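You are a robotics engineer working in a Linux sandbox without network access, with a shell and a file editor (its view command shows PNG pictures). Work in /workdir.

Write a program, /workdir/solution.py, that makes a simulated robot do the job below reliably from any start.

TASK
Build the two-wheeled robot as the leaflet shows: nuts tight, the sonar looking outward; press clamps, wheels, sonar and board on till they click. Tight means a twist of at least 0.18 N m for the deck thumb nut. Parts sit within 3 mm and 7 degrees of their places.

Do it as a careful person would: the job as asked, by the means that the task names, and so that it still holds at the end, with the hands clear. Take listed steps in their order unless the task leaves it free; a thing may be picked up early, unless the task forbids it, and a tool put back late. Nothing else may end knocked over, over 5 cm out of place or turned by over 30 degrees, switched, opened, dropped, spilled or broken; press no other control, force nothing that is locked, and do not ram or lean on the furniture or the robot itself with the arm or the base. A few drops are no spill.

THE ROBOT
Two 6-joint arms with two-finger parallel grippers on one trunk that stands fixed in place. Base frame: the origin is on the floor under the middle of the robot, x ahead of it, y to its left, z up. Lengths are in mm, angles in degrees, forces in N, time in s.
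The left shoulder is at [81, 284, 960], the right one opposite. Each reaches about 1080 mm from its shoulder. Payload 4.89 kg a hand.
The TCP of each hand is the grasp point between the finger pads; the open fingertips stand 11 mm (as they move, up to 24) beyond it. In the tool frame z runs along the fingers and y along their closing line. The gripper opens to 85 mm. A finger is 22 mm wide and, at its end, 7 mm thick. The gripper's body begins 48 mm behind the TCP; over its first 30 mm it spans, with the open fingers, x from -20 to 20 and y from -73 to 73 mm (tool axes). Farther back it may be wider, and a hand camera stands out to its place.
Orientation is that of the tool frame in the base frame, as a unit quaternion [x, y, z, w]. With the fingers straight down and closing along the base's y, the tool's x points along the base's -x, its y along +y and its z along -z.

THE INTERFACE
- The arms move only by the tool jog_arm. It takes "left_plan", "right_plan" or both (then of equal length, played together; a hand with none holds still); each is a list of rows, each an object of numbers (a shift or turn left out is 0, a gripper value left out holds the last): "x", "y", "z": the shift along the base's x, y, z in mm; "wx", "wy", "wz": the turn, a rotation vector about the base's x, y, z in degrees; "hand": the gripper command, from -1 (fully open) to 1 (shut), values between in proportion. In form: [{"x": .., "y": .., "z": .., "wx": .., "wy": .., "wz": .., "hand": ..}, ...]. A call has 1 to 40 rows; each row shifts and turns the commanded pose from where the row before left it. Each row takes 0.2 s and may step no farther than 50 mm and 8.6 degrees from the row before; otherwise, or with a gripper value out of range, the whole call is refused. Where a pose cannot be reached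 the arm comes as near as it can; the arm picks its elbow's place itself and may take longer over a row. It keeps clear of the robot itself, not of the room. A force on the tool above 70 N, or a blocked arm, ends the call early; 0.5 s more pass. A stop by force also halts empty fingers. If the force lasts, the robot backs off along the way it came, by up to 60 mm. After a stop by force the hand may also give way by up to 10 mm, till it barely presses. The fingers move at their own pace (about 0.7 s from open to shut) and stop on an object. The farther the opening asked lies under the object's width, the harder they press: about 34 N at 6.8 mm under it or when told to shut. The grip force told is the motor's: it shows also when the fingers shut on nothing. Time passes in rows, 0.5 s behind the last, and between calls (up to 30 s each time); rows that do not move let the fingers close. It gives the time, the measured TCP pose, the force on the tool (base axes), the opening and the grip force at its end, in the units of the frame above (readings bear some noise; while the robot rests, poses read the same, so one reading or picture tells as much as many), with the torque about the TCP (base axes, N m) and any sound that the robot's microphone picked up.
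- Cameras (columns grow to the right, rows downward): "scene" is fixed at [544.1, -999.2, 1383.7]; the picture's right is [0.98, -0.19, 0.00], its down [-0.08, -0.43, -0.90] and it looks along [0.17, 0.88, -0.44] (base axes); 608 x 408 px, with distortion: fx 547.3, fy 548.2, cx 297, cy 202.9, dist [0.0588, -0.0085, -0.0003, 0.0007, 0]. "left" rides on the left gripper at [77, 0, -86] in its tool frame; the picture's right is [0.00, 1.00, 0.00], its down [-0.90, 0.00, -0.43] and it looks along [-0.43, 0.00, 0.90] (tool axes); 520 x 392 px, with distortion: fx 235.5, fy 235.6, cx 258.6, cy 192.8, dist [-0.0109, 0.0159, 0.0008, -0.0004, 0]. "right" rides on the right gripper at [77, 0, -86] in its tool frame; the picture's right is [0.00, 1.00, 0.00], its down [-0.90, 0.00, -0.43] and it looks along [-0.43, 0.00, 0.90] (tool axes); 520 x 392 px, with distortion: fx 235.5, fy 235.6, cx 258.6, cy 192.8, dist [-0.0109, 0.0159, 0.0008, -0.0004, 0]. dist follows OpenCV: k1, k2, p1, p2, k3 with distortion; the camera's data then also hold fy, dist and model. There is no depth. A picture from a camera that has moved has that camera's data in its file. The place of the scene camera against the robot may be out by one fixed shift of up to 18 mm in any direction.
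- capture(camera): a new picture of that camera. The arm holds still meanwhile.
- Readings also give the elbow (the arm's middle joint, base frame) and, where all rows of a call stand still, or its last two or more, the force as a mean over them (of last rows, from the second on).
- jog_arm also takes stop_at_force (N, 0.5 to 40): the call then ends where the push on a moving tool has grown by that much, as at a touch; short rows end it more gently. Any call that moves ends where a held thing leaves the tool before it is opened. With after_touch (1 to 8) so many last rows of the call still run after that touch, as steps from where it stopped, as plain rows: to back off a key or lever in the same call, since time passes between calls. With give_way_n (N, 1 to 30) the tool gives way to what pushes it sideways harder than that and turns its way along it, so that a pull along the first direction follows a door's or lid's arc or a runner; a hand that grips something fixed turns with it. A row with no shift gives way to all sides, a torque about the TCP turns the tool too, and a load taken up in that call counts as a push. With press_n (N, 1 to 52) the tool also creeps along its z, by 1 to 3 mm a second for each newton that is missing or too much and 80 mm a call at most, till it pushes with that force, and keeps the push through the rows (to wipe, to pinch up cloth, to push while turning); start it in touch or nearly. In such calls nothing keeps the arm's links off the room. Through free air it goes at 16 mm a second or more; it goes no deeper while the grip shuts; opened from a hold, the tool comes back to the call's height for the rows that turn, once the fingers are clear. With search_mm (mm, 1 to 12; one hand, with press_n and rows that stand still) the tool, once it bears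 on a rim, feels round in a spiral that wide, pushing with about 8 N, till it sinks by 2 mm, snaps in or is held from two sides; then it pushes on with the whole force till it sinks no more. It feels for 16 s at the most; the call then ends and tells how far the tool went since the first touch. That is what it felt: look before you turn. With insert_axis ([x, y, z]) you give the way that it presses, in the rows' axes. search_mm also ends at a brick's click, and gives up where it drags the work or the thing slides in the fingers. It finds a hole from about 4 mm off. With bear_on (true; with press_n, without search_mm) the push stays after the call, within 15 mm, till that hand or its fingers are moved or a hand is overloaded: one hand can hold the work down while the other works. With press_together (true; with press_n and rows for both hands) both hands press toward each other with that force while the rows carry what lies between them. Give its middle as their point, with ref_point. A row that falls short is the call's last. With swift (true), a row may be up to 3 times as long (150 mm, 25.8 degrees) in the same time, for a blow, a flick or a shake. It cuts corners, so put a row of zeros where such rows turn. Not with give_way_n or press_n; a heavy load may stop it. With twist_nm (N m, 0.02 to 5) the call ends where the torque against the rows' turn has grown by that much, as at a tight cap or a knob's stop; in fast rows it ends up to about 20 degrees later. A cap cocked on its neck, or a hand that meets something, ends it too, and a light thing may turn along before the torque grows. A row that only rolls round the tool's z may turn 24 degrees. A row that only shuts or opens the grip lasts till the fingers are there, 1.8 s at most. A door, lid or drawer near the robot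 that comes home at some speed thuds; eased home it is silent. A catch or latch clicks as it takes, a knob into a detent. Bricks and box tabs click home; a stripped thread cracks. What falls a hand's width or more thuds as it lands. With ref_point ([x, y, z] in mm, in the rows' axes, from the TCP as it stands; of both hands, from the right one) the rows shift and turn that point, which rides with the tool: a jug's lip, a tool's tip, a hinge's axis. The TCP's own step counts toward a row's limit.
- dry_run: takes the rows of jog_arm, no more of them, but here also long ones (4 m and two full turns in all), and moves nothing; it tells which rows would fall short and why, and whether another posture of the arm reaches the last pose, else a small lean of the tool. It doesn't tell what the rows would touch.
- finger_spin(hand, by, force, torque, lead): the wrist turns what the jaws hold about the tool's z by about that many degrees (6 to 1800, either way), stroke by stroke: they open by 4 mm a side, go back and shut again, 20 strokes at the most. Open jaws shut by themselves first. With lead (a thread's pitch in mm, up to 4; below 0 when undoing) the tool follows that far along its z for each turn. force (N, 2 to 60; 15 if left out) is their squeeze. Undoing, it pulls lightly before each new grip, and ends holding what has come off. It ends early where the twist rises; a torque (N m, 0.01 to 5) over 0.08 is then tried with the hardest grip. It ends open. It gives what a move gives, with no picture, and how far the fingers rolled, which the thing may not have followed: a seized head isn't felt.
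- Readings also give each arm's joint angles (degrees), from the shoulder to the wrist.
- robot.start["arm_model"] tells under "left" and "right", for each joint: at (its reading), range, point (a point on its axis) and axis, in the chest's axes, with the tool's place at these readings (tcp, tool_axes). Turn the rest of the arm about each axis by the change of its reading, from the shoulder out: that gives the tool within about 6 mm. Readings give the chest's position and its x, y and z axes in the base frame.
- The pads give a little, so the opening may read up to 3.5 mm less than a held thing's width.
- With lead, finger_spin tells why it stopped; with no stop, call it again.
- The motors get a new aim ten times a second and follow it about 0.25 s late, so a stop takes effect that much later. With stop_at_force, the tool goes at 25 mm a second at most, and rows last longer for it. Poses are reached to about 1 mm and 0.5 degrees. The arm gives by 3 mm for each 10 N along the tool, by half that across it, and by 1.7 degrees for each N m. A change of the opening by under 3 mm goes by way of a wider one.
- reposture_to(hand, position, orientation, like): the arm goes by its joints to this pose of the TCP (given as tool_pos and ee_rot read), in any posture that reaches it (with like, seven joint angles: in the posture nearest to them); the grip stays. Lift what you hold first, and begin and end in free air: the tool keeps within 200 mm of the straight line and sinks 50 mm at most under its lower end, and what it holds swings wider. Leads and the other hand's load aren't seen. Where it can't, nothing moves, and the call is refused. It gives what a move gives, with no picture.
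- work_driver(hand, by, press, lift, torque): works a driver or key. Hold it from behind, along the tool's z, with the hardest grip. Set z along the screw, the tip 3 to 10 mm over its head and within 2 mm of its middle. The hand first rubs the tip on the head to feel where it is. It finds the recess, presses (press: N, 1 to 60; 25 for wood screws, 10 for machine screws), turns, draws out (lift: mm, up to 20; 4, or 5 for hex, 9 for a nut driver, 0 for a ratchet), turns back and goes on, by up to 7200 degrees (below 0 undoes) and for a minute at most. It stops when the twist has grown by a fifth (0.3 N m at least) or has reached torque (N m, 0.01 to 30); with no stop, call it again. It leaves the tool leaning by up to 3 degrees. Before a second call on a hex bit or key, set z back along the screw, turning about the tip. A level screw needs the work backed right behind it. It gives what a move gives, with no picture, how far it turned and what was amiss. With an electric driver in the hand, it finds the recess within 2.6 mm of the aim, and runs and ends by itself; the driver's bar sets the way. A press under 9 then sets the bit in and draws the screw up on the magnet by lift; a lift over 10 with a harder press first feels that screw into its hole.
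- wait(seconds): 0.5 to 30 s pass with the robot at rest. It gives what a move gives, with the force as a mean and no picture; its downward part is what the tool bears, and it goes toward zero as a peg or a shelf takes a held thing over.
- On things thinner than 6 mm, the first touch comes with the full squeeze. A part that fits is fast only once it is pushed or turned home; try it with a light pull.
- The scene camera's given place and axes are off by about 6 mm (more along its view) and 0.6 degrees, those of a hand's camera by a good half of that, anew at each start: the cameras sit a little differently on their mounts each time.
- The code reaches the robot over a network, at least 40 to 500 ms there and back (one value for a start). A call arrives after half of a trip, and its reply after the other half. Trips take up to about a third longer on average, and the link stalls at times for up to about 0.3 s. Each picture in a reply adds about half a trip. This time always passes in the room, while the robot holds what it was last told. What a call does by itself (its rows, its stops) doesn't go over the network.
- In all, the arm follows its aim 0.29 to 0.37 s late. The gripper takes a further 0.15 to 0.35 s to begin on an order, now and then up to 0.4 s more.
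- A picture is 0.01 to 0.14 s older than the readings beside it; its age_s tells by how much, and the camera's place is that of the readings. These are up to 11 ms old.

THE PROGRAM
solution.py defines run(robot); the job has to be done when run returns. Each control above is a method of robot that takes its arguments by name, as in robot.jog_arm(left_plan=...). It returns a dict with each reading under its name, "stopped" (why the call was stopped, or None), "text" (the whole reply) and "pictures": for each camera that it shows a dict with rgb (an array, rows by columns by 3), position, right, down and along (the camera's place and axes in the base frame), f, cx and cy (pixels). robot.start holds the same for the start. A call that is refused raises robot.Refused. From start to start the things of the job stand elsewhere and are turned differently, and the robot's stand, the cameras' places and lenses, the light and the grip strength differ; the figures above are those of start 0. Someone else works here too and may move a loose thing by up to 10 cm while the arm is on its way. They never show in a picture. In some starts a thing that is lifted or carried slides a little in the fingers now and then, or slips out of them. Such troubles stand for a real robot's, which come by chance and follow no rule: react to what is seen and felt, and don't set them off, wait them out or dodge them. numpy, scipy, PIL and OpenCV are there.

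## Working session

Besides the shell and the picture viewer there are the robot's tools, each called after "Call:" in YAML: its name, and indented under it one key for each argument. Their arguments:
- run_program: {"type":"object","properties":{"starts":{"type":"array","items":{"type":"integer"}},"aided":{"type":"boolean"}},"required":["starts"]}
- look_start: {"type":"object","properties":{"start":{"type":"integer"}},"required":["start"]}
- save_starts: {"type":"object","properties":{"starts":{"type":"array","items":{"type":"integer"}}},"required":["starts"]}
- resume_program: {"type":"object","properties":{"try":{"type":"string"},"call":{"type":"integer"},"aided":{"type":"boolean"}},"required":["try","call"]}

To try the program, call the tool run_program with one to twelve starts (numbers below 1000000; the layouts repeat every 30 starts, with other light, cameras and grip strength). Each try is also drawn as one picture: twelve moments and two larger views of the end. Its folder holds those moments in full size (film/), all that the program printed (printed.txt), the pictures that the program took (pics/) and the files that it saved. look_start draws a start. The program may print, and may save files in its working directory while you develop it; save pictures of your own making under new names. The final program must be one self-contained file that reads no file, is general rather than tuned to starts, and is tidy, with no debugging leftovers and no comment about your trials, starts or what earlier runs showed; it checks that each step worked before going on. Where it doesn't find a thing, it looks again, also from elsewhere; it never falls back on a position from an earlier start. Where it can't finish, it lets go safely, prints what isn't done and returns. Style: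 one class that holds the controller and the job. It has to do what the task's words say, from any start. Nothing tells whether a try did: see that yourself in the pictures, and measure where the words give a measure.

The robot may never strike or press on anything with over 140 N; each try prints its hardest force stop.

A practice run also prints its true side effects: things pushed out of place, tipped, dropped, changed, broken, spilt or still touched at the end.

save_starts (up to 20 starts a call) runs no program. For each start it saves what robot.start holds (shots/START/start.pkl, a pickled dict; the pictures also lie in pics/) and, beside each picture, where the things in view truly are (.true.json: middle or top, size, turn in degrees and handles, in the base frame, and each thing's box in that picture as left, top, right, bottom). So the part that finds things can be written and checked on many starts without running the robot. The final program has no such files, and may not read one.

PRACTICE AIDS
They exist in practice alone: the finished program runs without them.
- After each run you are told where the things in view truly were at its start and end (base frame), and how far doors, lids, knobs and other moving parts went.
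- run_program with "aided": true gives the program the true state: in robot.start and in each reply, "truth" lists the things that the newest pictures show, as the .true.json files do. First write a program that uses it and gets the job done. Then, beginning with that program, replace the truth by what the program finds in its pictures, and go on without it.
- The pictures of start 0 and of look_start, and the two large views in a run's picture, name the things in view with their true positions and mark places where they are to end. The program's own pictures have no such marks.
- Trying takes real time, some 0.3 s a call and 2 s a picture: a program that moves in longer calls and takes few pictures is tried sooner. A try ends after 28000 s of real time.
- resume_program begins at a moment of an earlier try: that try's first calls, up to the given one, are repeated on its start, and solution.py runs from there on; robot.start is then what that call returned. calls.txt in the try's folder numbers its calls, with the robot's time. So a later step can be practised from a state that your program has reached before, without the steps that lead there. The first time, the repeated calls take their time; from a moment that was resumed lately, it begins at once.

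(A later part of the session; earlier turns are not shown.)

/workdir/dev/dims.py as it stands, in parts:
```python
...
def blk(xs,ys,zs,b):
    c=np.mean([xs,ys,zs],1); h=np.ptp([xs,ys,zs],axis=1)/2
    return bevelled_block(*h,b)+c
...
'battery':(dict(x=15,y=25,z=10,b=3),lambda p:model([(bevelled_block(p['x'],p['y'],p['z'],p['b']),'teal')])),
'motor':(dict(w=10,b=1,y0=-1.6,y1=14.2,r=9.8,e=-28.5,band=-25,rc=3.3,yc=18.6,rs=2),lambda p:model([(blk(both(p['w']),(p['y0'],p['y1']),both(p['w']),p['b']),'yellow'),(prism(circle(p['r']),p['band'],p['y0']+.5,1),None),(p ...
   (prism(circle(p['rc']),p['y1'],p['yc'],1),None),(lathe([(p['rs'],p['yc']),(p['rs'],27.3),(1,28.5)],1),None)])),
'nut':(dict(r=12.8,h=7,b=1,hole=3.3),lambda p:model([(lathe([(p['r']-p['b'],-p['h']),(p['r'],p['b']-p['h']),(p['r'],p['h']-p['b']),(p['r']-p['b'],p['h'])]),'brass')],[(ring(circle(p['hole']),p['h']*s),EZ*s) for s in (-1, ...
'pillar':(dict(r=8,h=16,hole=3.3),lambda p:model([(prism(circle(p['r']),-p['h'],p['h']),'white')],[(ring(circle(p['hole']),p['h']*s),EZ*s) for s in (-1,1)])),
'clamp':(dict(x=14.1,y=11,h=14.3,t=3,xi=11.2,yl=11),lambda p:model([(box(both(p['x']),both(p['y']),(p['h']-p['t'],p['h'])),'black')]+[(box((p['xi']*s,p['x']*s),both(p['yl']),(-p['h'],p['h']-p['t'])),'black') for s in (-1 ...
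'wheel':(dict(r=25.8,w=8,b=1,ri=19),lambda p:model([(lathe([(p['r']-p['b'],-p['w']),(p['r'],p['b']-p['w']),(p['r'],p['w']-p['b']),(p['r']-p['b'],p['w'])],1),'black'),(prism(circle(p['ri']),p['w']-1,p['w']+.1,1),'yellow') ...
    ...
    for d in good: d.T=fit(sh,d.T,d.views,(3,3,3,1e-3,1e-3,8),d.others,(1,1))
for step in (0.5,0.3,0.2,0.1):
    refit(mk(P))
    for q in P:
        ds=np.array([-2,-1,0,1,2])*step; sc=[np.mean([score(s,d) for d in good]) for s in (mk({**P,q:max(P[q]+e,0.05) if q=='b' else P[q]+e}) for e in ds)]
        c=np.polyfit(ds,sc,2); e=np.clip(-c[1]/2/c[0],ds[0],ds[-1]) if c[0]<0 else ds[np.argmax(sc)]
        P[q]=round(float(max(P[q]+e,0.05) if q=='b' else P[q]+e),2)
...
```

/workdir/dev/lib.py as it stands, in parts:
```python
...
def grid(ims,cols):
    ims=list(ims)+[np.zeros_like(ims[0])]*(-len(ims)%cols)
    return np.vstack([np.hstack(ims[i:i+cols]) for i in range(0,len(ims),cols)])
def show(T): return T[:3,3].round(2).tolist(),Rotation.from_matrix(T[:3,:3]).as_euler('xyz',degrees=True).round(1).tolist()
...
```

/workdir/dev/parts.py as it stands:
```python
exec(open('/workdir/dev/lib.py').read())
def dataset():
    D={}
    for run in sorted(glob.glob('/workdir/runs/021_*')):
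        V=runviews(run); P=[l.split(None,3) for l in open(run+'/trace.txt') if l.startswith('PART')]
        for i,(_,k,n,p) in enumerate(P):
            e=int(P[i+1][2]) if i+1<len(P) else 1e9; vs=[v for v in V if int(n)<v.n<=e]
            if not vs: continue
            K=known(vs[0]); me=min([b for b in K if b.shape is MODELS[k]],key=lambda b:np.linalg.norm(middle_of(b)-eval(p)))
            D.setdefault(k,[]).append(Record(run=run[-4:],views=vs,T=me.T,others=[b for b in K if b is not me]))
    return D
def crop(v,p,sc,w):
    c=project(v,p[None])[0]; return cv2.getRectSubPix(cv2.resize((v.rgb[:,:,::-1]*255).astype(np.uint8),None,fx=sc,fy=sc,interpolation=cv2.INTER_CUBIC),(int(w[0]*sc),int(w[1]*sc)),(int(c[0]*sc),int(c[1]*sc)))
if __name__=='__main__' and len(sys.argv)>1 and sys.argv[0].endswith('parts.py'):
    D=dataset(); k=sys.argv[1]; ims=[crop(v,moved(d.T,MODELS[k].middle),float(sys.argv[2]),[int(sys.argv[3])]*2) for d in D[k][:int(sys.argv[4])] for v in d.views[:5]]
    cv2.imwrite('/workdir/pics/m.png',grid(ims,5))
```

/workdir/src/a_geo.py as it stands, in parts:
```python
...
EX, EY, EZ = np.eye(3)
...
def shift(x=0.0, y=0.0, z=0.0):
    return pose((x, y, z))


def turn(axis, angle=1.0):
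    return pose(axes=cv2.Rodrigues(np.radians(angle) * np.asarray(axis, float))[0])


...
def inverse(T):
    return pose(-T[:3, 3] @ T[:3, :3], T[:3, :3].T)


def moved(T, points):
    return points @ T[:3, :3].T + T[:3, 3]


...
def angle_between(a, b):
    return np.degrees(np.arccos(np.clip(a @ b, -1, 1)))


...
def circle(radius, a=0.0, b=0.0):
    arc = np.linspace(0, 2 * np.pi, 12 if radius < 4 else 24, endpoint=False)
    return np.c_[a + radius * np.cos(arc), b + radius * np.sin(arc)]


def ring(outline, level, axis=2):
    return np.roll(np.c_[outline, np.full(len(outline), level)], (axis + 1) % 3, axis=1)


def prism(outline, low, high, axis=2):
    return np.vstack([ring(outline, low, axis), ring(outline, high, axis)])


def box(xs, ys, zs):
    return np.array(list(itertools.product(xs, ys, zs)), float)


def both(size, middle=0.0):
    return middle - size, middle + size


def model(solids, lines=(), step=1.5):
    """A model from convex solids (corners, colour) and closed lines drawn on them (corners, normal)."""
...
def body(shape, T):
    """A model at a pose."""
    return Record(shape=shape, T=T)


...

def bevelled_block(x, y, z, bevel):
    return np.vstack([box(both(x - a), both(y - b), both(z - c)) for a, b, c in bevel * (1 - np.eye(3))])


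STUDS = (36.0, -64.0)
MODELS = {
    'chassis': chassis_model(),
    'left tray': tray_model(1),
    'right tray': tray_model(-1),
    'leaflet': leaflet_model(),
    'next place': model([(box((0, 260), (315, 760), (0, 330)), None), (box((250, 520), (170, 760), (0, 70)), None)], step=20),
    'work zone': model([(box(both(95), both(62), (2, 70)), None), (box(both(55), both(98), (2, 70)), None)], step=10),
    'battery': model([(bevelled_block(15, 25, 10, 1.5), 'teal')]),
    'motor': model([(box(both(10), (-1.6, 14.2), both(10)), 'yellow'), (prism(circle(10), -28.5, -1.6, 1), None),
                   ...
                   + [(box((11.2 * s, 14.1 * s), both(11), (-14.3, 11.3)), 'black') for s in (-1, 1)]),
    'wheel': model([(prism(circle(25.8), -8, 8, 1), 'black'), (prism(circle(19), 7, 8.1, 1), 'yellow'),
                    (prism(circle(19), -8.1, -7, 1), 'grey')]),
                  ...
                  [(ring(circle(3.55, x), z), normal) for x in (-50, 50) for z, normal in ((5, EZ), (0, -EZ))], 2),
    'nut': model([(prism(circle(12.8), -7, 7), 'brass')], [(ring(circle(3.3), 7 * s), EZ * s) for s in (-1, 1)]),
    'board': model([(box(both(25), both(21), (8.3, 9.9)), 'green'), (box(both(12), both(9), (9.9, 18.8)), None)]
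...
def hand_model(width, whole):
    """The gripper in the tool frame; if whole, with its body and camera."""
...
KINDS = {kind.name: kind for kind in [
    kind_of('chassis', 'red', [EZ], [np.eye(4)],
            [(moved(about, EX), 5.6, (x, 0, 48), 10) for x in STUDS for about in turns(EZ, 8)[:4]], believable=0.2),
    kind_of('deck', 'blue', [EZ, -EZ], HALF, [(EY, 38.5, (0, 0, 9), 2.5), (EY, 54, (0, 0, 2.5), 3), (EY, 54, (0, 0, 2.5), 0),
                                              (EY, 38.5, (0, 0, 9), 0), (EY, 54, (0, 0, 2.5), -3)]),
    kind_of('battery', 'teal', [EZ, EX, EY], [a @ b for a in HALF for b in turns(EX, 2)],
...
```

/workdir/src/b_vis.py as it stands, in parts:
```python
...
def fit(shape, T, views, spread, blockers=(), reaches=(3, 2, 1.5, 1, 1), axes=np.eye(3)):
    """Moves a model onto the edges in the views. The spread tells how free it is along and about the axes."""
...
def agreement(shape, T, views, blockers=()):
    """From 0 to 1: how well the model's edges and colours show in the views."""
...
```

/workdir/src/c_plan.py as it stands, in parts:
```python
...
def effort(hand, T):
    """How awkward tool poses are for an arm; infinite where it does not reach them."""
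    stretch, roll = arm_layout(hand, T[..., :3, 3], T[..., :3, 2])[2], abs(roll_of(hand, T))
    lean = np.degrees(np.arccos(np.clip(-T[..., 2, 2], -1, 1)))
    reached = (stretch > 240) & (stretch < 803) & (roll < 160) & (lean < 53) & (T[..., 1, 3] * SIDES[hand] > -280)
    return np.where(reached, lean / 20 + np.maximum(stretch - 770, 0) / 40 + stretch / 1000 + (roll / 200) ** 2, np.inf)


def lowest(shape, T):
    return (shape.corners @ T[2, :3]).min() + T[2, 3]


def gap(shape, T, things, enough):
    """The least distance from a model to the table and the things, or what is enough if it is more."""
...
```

View /workdir/pics/m1.png

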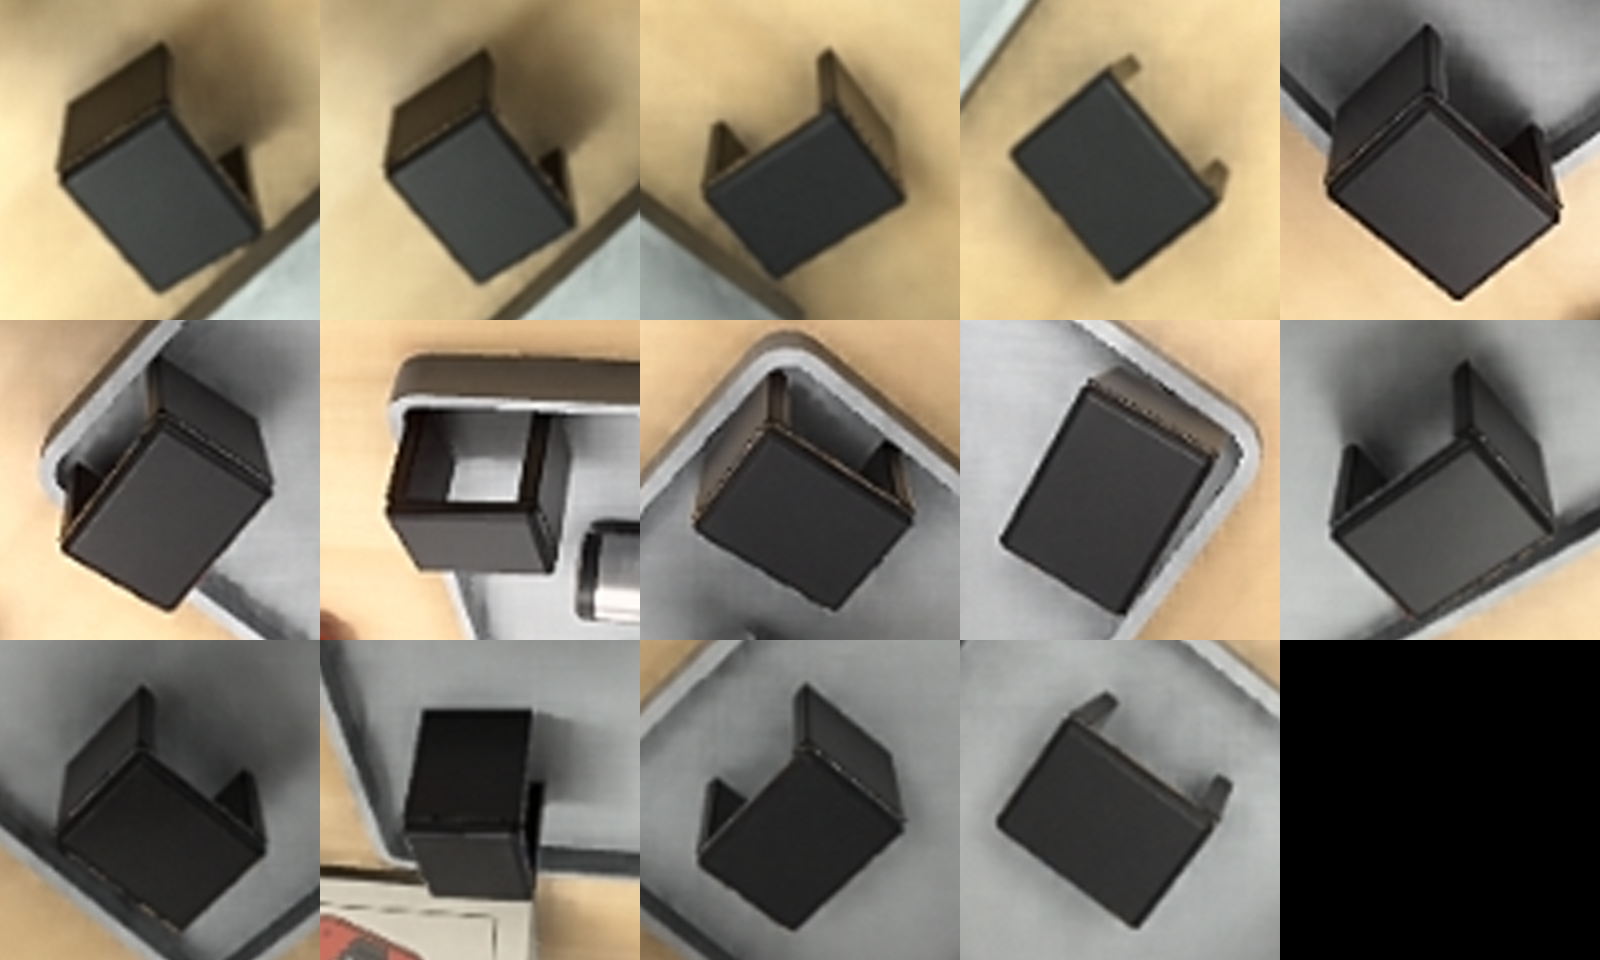

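View /workdir/pics/m.png

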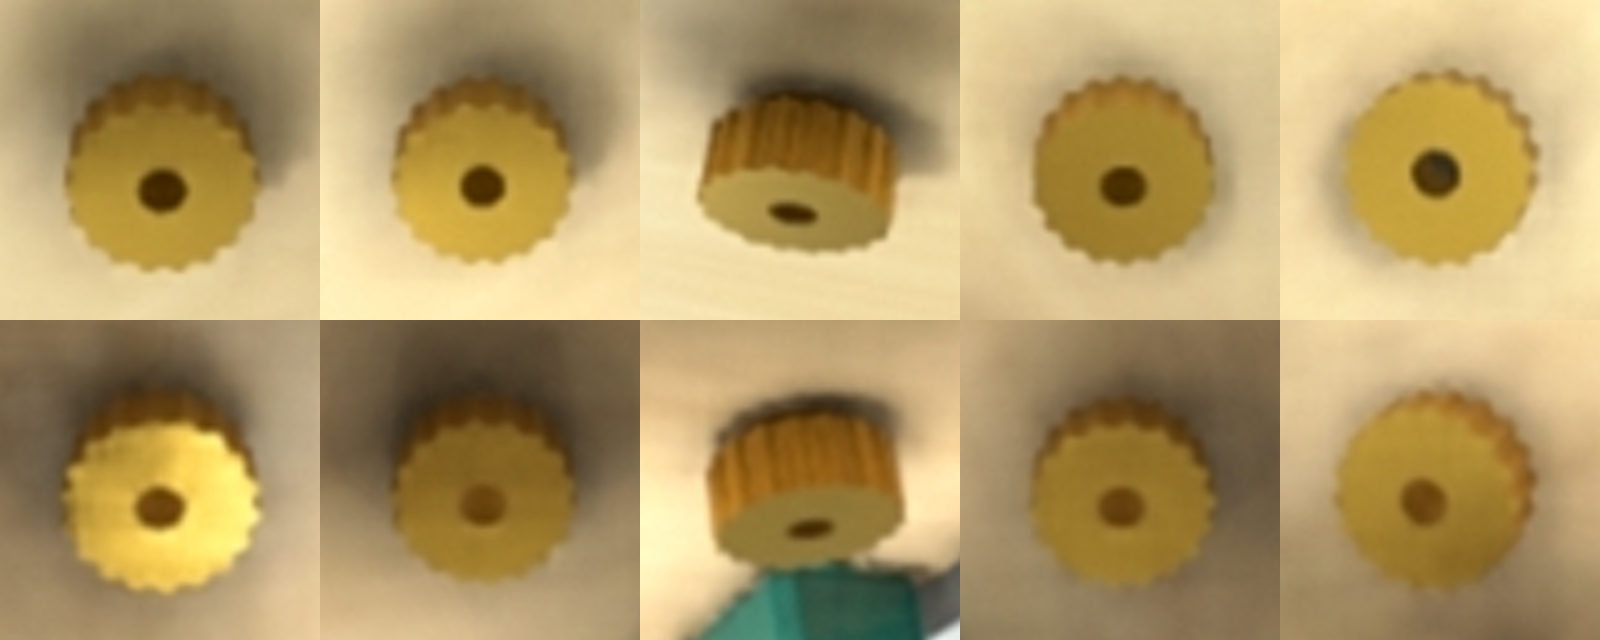

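```bash
cd /workdir; export OMP_NUM_THREADS=1; python - <<'EOF'
import re
s=open('dev/dims.py').read()
s=s.replace("dict(w=10,b=1,y0=-1.6,y1=14.2,r=9.8,e=-28.5,band=-25,rc=3.3,yc=18.6,rs=2)","dict(w=9.95,b=1,y0=-1.6,y1=14.2,r=9.85,e=-26.9,band=-23.5,rc=3.2,yc=18.5,rs=1.9,tip=29)")
s=s.replace("(p['rs'],27.3),(1,28.5)","(p['rs'],p['tip']-1.3),(0.9,p['tip'])")
s=s.replace("dict(x=14.1,y=11,h=14.3,t=3,xi=11.2,yl=11),lambda p:model([(box(both(p['x']),both(p['y']),(p['h']-p['t'],p['h'])),'black')]+[(box((p['xi']*s,p['x']*s),both(p['yl']),(-p['h'],p['h']-p['t'])),'black') for s in (-1,1)]))",
"dict(x=14.1,y=11,h=14.1,xi=11.1,b=0.8),lambda p:model([(blk(both(p['x']),both(p['y']),(p['h']-3,p['h']),p['b']),'black')]+[(blk((p['xi']*s,p['x']*s),both(p['y']),(-p['h'],p['h']),p['b']),'black') for s in (-1,1)]))")
s=s.replace("for step in (0.5,0.3,0.2,0.1):","for step in (0.3,0.2,0.1):").replace("    for q in P:\n","    for q in P:\n        if q=='b' and k=='clamp': continue\n")
open('dev/dims.py','w').write(s)
EOF
python dev/dims.py motor > /tmp/a.txt 2>&1 & python dev/dims.py clamp > /tmp/b.txt 2>&1; wait; cut -c1-250 /tmp/a.txt /tmp/b.txt | head -30
```

```text
1024 0.01 low 2.31 tilt 1.6 ([574.35, 97.95, 12.5], [0.6, 1.5, 0.0])
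1024 0.71 low 4.20 tilt 1.0 ([574.63, -258.15, 14.44], [-0.8, 0.6, -180.0])
1027 0.73 low 4.34 tilt 0.6 ([619.05, 214.89, 14.43], [-0.2, -0.5, -2.8])
1027 0.69 low 4.44 tilt 0.5 ([614.6, -157.9, 14.52], [-0.3, 0.4, -179.0])
1028 0.72 low 4.27 tilt 1.1 ([593.83, 276.04, 14.52], [-1.0, -0.4, 1.9])
1028 0.75 low 4.47 tilt 0.6 ([593.18, -110.42, 14.55], [0.5, 0.3, 179.5])
1029 0.70 low 4.23 tilt 0.5 ([675.16, 98.21, 14.26], [-0.0, -0.5, -0.2])
1029 0.70 low 4.31 tilt 0.8 ([675.1, -257.83, 14.47], [-0.5, 0.6, 179.8])
0.3 {'w': 9.85, 'b': 1.05, 'y0': -2.2, 'y1': 13.9, 'r': 9.91, 'e': -26.93, 'band': -22.97, 'rc': 3.28, 'yc': 18.1, 'rs': 2.08, 'tip': 29.2} 0.640 [4.57, 4.51, 4.66, 4.53, 4.62, 4.33, 4.55]
0.2 {'w': 9.84, 'b': 1.09, 'y0': -2.09, 'y1': 13.95, 'r': 9.95, 'e': -26.88, 'band': -23.1, 'rc': 3.38, 'yc': 18.21, 'rs': 2.12, 'tip': 29.22} 0.652 [4.48, 4.5, 4.54, 4.49, 4.64, 4.32, 4.59]
0.1 {'w': 9.87, 'b': 1.13, 'y0': -2.11, 'y1': 13.95, 'r': 9.96, 'e': -26.88, 'band': -23.12, 'rc': 3.36, 'yc': 18.21, 'rs': 2.17, 'tip': 29.21} 0.654 [4.5, 4.47, 4.53, 4.45, 4.62, 4.3, 4.58]
1024 0.75 low 0.47 tilt 0.4 ([483.81, 220.87, 14.67], [0.1, 0.4, -12.4])
1027 0.76 low 4.83 tilt 0.2 ([574.08, 172.97, 18.97], [0.0, -0.2, 93.3])
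1028 0.69 low 4.51 tilt 1.0 ([740.7, 247.75, 18.82], [-1.0, 0.1, 6.1])
1029 0.76 low 4.46 tilt 0.2 ([717.97, 179.06, 18.61], [0.0, 0.2, 96.3])
0.3 {'x': 14.11, 'y': 11.01, 'h': 13.98, 'xi': 10.73, 'b': 0.8} 0.646 [0.7, 4.98, 4.86, 4.65]
0.2 {'x': 14.11, 'y': 10.96, 'h': 13.87, 'xi': 10.69, 'b': 0.8} 0.647 [0.95, 5.21, 5.06, 4.85]
0.1 {'x': 14.1, 'y': 10.93, 'h': 13.79, 'xi': 10.65, 'b': 0.8} 0.642 [1.16, 5.41, 5.26, 5.07]
```

View /workdir/pics/d_motor.png

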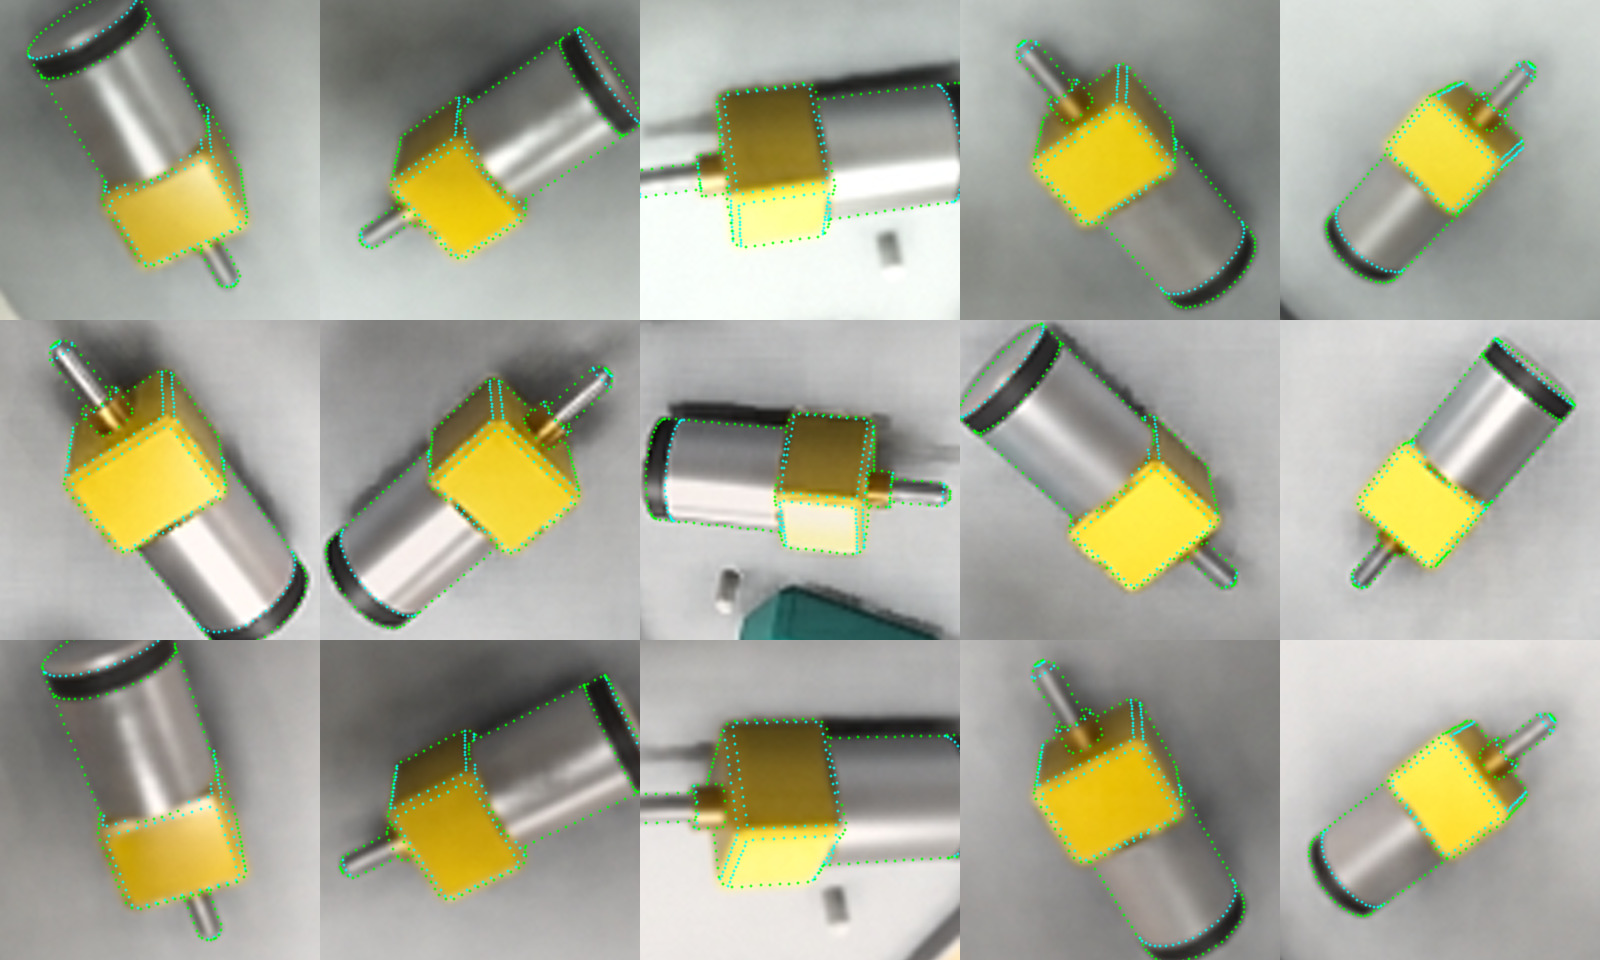

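```bash
cd /workdir; export OMP_NUM_THREADS=1; python - <<'EOF'
import re
s=open('src/a_geo.py').read()
s=s.replace('''def bevelled_block(x, y, z, bevel):
    return np.vstack([box(both(x - a), both(y - b), both(z - c)) for a, b, c in bevel * (1 - np.eye(3))])


''','')
s=s.replace('''def both(size, middle=0.0):''','''def bevelled_box(xs, ys, zs, bevel):
    limits = np.sort([xs, ys, zs])
    return np.vstack([box(*limits + np.outer(inward, (1, -1))) for inward in bevel * (1 - np.eye(3))])


def both(size, middle=0.0):''')
a=s.index("    'battery': model("); b=s.index("    'wheel': model(")
s=s[:a]+'''    'battery': model([(bevelled_box(both(14.95), both(24.95), both(10), 3), 'teal')]),
    'motor': model([(bevelled_box(both(9.9), (-2.1, 14), both(9.9), 1.1), 'yellow'), (prism(circle(9.9), -23.1, -1.5, 1), None),
                    (prism(circle(9.9), -26.9, -23.1, 1), 'black'), (prism(circle(3.3), 14, 18.2, 1), None),
                    (np.vstack([prism(circle(2.1), 18.2, 27.9, 1), ring(circle(0.9), 29.2, 1)]), None)]),
    'clamp': model([(bevelled_box(both(14.1), both(11), (11.2, 14.2), 0.7), 'black')]
                   + [(bevelled_box((10.9 * s, 14.1 * s), both(11), both(14.2), 0.7), 'black') for s in (-1, 1)]),
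'''+s[b:]
s=s.replace("prism(circle(12.8), -7, 7)","prism(circle(12.7), -7, 7)")
open('src/a_geo.py','w').write(s)
EOF
cat > /tmp/t.py <<'EOF'
exec(open('/workdir/dev/parts.py').read().split("if __name__")[0])
D=dataset(); N={'battery':'pack','sonar':'head'}
for k in ('motor','clamp','battery','nut','wheel','sonar','board','deck','pillar'):
  for d in D[k]:
    sh=MODELS[k]; T=fit(sh,d.T,d.views,(3,3,3,5,5,8),d.others,(4,3,2,1.5,1,1)); a=agreement(sh,T,d.views,d.others)
    L=[t for v in d.views for t in v.c['truth'] if t['name'].endswith(N.get(k,k))]
    if not L: print(k,d.run,'%.2f'%a,'low %.1f'%lowest(sh,T),show(T)); continue
    t=min(L,key=lambda t:np.linalg.norm(np.array(t['centre'])-(0,0,740)-T[:3,3]))
    print(k,d.run,'%.2f'%a,'low %.1f'%lowest(sh,T),moved(inverse(T),np.array(t['centre'])-(0,0,740)).round(1),t['size'],show(T)[1])
EOF
python /tmp/t.py
```

```text
motor 1024 0.01 low 2.2 [50.6 74.1  2.2] [20.0, 20.0, 57.0] [0.6, 1.5, -0.1]
motor 1024 0.73 low 4.4 [-0.4 -0.1 -0.5] [20.0, 20.0, 57.0] [-0.3, 0.6, -180.0]
motor 1027 0.81 low 4.4 [-0.1  0.1 -0.4] [20.0, 20.0, 57.0] [-0.3, -0.5, -2.8]
motor 1027 0.73 low 4.6 [-0.4  0.2 -0.5] [20.0, 20.0, 57.0] [0.1, 0.3, -178.9]
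motor 1028 0.76 low 4.4 [ 0.2  0.8 -0.4] [20.0, 20.0, 57.0] [-0.2, -0.3, 2.0]
motor 1028 0.79 low 4.6 [ 0.2  0.6 -0.6] [20.0, 20.0, 57.0] [0.1, 0.4, 179.8]
motor 1029 0.75 low 4.3 [-0.2 -0.2 -0.3] [20.0, 20.0, 57.0] [-0.1, -0.5, -0.2]
motor 1029 0.74 low 4.5 [ 0.1  0.2 -0.5] [20.0, 20.0, 57.0] [-0.2, 0.4, 179.7]
clamp 1024 0.75 low 0.2 [ 0.1  0.1 -0.5] [22.0, 28.0, 29.0] [0.3, 0.2, -12.6]
clamp 1027 0.76 low 4.4 [ 0.1  0.1 -0.7] [22.0, 28.0, 29.0] [-0.2, 0.1, 93.3]
clamp 1028 0.71 low 4.1 [ 0.3  0.2 -0.5] [22.0, 28.0, 29.0] [-0.9, 0.0, 6.2]
clamp 1029 0.76 low 4.1 [-0.1  0.  -0.4] [22.0, 28.0, 29.0] [-0.2, 0.3, 96.2]
battery 1024 0.73 low -0.4 [ 0.4 -0.7 -0.2] [50.0, 30.0, 20.0] [-0.6, -1.9, 90.9]
battery 1027 0.81 low 4.3 [ 0.2 -0.  -0.5] [50.0, 30.0, 20.0] [-0.3, -0.3, 146.8]
battery 1028 0.77 low 0.5 [-0.4  0.1 -0.6] [50.0, 30.0, 20.0] [0.0, -0.2, -123.6]
battery 1029 0.76 low 0.1 [-0.4  0.2 -0.4] [50.0, 30.0, 20.0] [0.1, -1.4, 99.1]
nut 1024 0.72 low -0.3 [0.1 0.5 0. ] [26.0, 26.0, 14.0] [1.1, 0.3, 14.9]
nut 1024 0.65 low 0.3 [ 0.6  0.6 -0.5] [26.0, 26.0, 14.0] [0.1, 0.6, 12.0]
nut 1027 0.71 low 0.3 [-0.5 -0.4 -0.4] [26.0, 26.0, 14.0] [0.4, -0.4, 15.6]
nut 1027 0.72 low 0.4 [-0.1  0.2 -0.4] [26.0, 26.0, 14.0] [0.3, -0.1, 0.9]
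nut 1028 0.69 low -0.1 [ 0.3  0.6 -0.2] [26.0, 26.0, 14.0] [-1.5, 0.6, -1.0]
nut 1028 0.68 low 0.7 [ 0.2 -0.2 -0.8] [26.0, 26.0, 14.0] [0.0, 0.5, 11.7]
nut 1029 0.68 low -0.2 [ 0.1 -0.4 -0.1] [26.0, 26.0, 14.0] [1.0, -0.1, 5.9]
nut 1029 0.69 low 4.2 [-0.1 -0.2 -0.4] [26.0, 26.0, 14.0] [0.1, 0.8, -2.2]
wheel 1024 0.82 low 4.4 [ 0.4  0.2 -0.2] [52.0, 52.0, 16.0] [-0.2, -3.2, -0.4]
wheel 1027 0.85 low 4.8 [-0.3  0.1 -0.6] [52.0, 52.0, 16.0] [0.0, 1.4, -2.7]
wheel 1028 0.84 low 4.7 [-0.1 -0.1 -0.6] [52.0, 52.0, 16.0] [-0.2, 2.2, 2.1]
wheel 1029 0.83 low 4.4 [-0.  -0.1 -0.2] [52.0, 52.0, 16.0] [-0.2, 3.6, -0.3]
sonar 1024 0.77 low 3.6 [ 4.   0.1 -5.5] [46.0, 14.0, 35.0] [-174.8, 88.9, -152.3]
sonar 1027 0.81 low -0.4 [ 4.1 -0.2 -6.2] [46.0, 14.0, 35.0] [-164.9, 89.1, -56.9]
sonar 1028 0.78 low -0.0 [ 4.2 -0.2 -6.3] [46.0, 14.0, 35.0] [-31.3, 89.7, 137.9]
sonar 1029 0.73 low 3.9 [ 4.3  0.2 -5.8] [46.0, 14.0, 35.0] [172.5, 89.4, 17.6]
board 1024 0.73 low -0.3 [-0.7 -0.1  9.3] [42.0, 50.0, 19.0] [-0.2, 0.0, -97.9]
board 1027 0.70 low 3.4 [-0.4  0.3  9.4] [42.0, 50.0, 19.0] [-0.3, 0.4, 73.0]
board 1028 0.73 low 3.9 [-0.1 -0.5  9.1] [42.0, 50.0, 19.0] [0.0, 0.1, 14.5]
board 1029 0.73 low -0.5 [ 0.3 -0.1  9.4] [42.0, 50.0, 19.0] [0.2, -0.2, 148.4]
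deck 1024 0.87 low 9.6 [-0.1 -0.6  5.6] [54.0, 128.0, 12.0] [-3.9, -1.1, 166.2]
deck 1027 0.56 low -3.6 [-0.5  0.1 -3.4] [54.0, 128.0, 12.0] [169.8, 3.0, -82.9]
deck 1028 0.83 low 11.3 [-0.4 -0.   5.5] [54.0, 128.0, 12.0] [-1.6, 0.5, 17.5]
deck 1029 0.89 low 0.0 [ 0.1 -0.   6.1] [54.0, 128.0, 12.0] [0.2, 7.1, 93.7]
pillar 1024 0.82 low -0.0 [ 0.1  0.7 -0. ] [16.0, 16.0, 32.0] [-0.4, -0.1, 16.0]
pillar 1027 0.82 low 0.4 [-0.3  0.1 -0.5] [16.0, 16.0, 32.0] [-0.1, -0.2, 28.4]
pillar 1028 0.73 low 0.4 [-0.5 -0.5 -0.4] [16.0, 16.0, 32.0] [-0.1, 0.1, 16.4]
pillar 1029 0.60 low 0.3 [ 0.  -0.4 -0.3] [16.0, 16.0, 32.0] [0.4, -0.2, -3.9]
```

```bash
cd /workdir; export OMP_NUM_THREADS=1; cat > /tmp/t.py <<'EOF'
exec(open('/workdir/dev/lib.py').read())
C=shift(660,0)@turn(EZ,180); ch=body(MODELS['chassis'],C); bat=body(MODELS['battery'],C@shift(-35,0,22))
k=KINDS['motor']; tg=C@shift(0,32,26)
for g,tools in zip(k.grips,tg@k.tools):
    e=effort('right',tools); 
    for T,q in zip(tools,e):
        if q<1.5 and g.cost==0:
            th=[body(k.shape,tg),ch,bat]
            print('%.2f'%q,round(angle_between(T[:3,2],-EZ)),[[round(float(gap(hand_model(round(20+w),True),T,[t],4)),1) for t in th] for w in (3.5,6,10)])
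EOF
python /tmp/t.py | head -8
cat > /tmp/t2.py <<'EOF'
exec(open('/workdir/dev/parts.py').read().split("if __name__")[0])
D=dataset(); d=D['deck'][1]; k=KINDS['deck']
print(show(d.T)); p=moved(d.T,k.shape.middle)
cv2.imwrite('/workdir/pics/m.png',grid([crop(v,p,1.5,(260,200)) for v in d.views[:4]],4))
EOF
python /tmp/t2.py; grep -n "search deck" runs/021_start1027/trace.txt
```

```text
0.72 0 [[2.1, 1.7, 2.0], [3.1, 1.8, 1.6], [4.0, 2.1, 0.4]]
0.92 0 [[2.1, 1.7, 2.0], [3.1, 1.8, 1.6], [4.0, 2.1, 0.4]]
1.23 10 [[2.1, 1.9, 2.0], [3.1, 1.9, 1.7], [4.0, 2.2, 1.0]]
1.46 10 [[2.1, 1.9, 2.0], [3.1, 1.9, 1.7], [4.0, 2.2, 1.0]]
1.46 10 [[2.1, -1.5, 1.0], [3.1, -1.4, 0.5], [4.0, -1.3, -0.0]]
1.23 10 [[2.1, -1.5, 1.0], [3.1, -1.4, 0.5], [4.0, -1.3, -0.0]]
0.92 0 [[2.1, -1.5, 2.0], [3.1, -0.5, 1.6], [4.0, 0.1, 0.4]]
0.72 0 [[2.1, -1.5, 2.0], [3.1, -0.5, 1.6], [4.0, 0.1, 0.4]]
([818.94, 319.58, 11.85], [170.0, 2.6, -83.2])
2:  #64 search deck 16 ('0.57', '[818.9 319.6 11.8|170.0 2.6 -83.2]')
```

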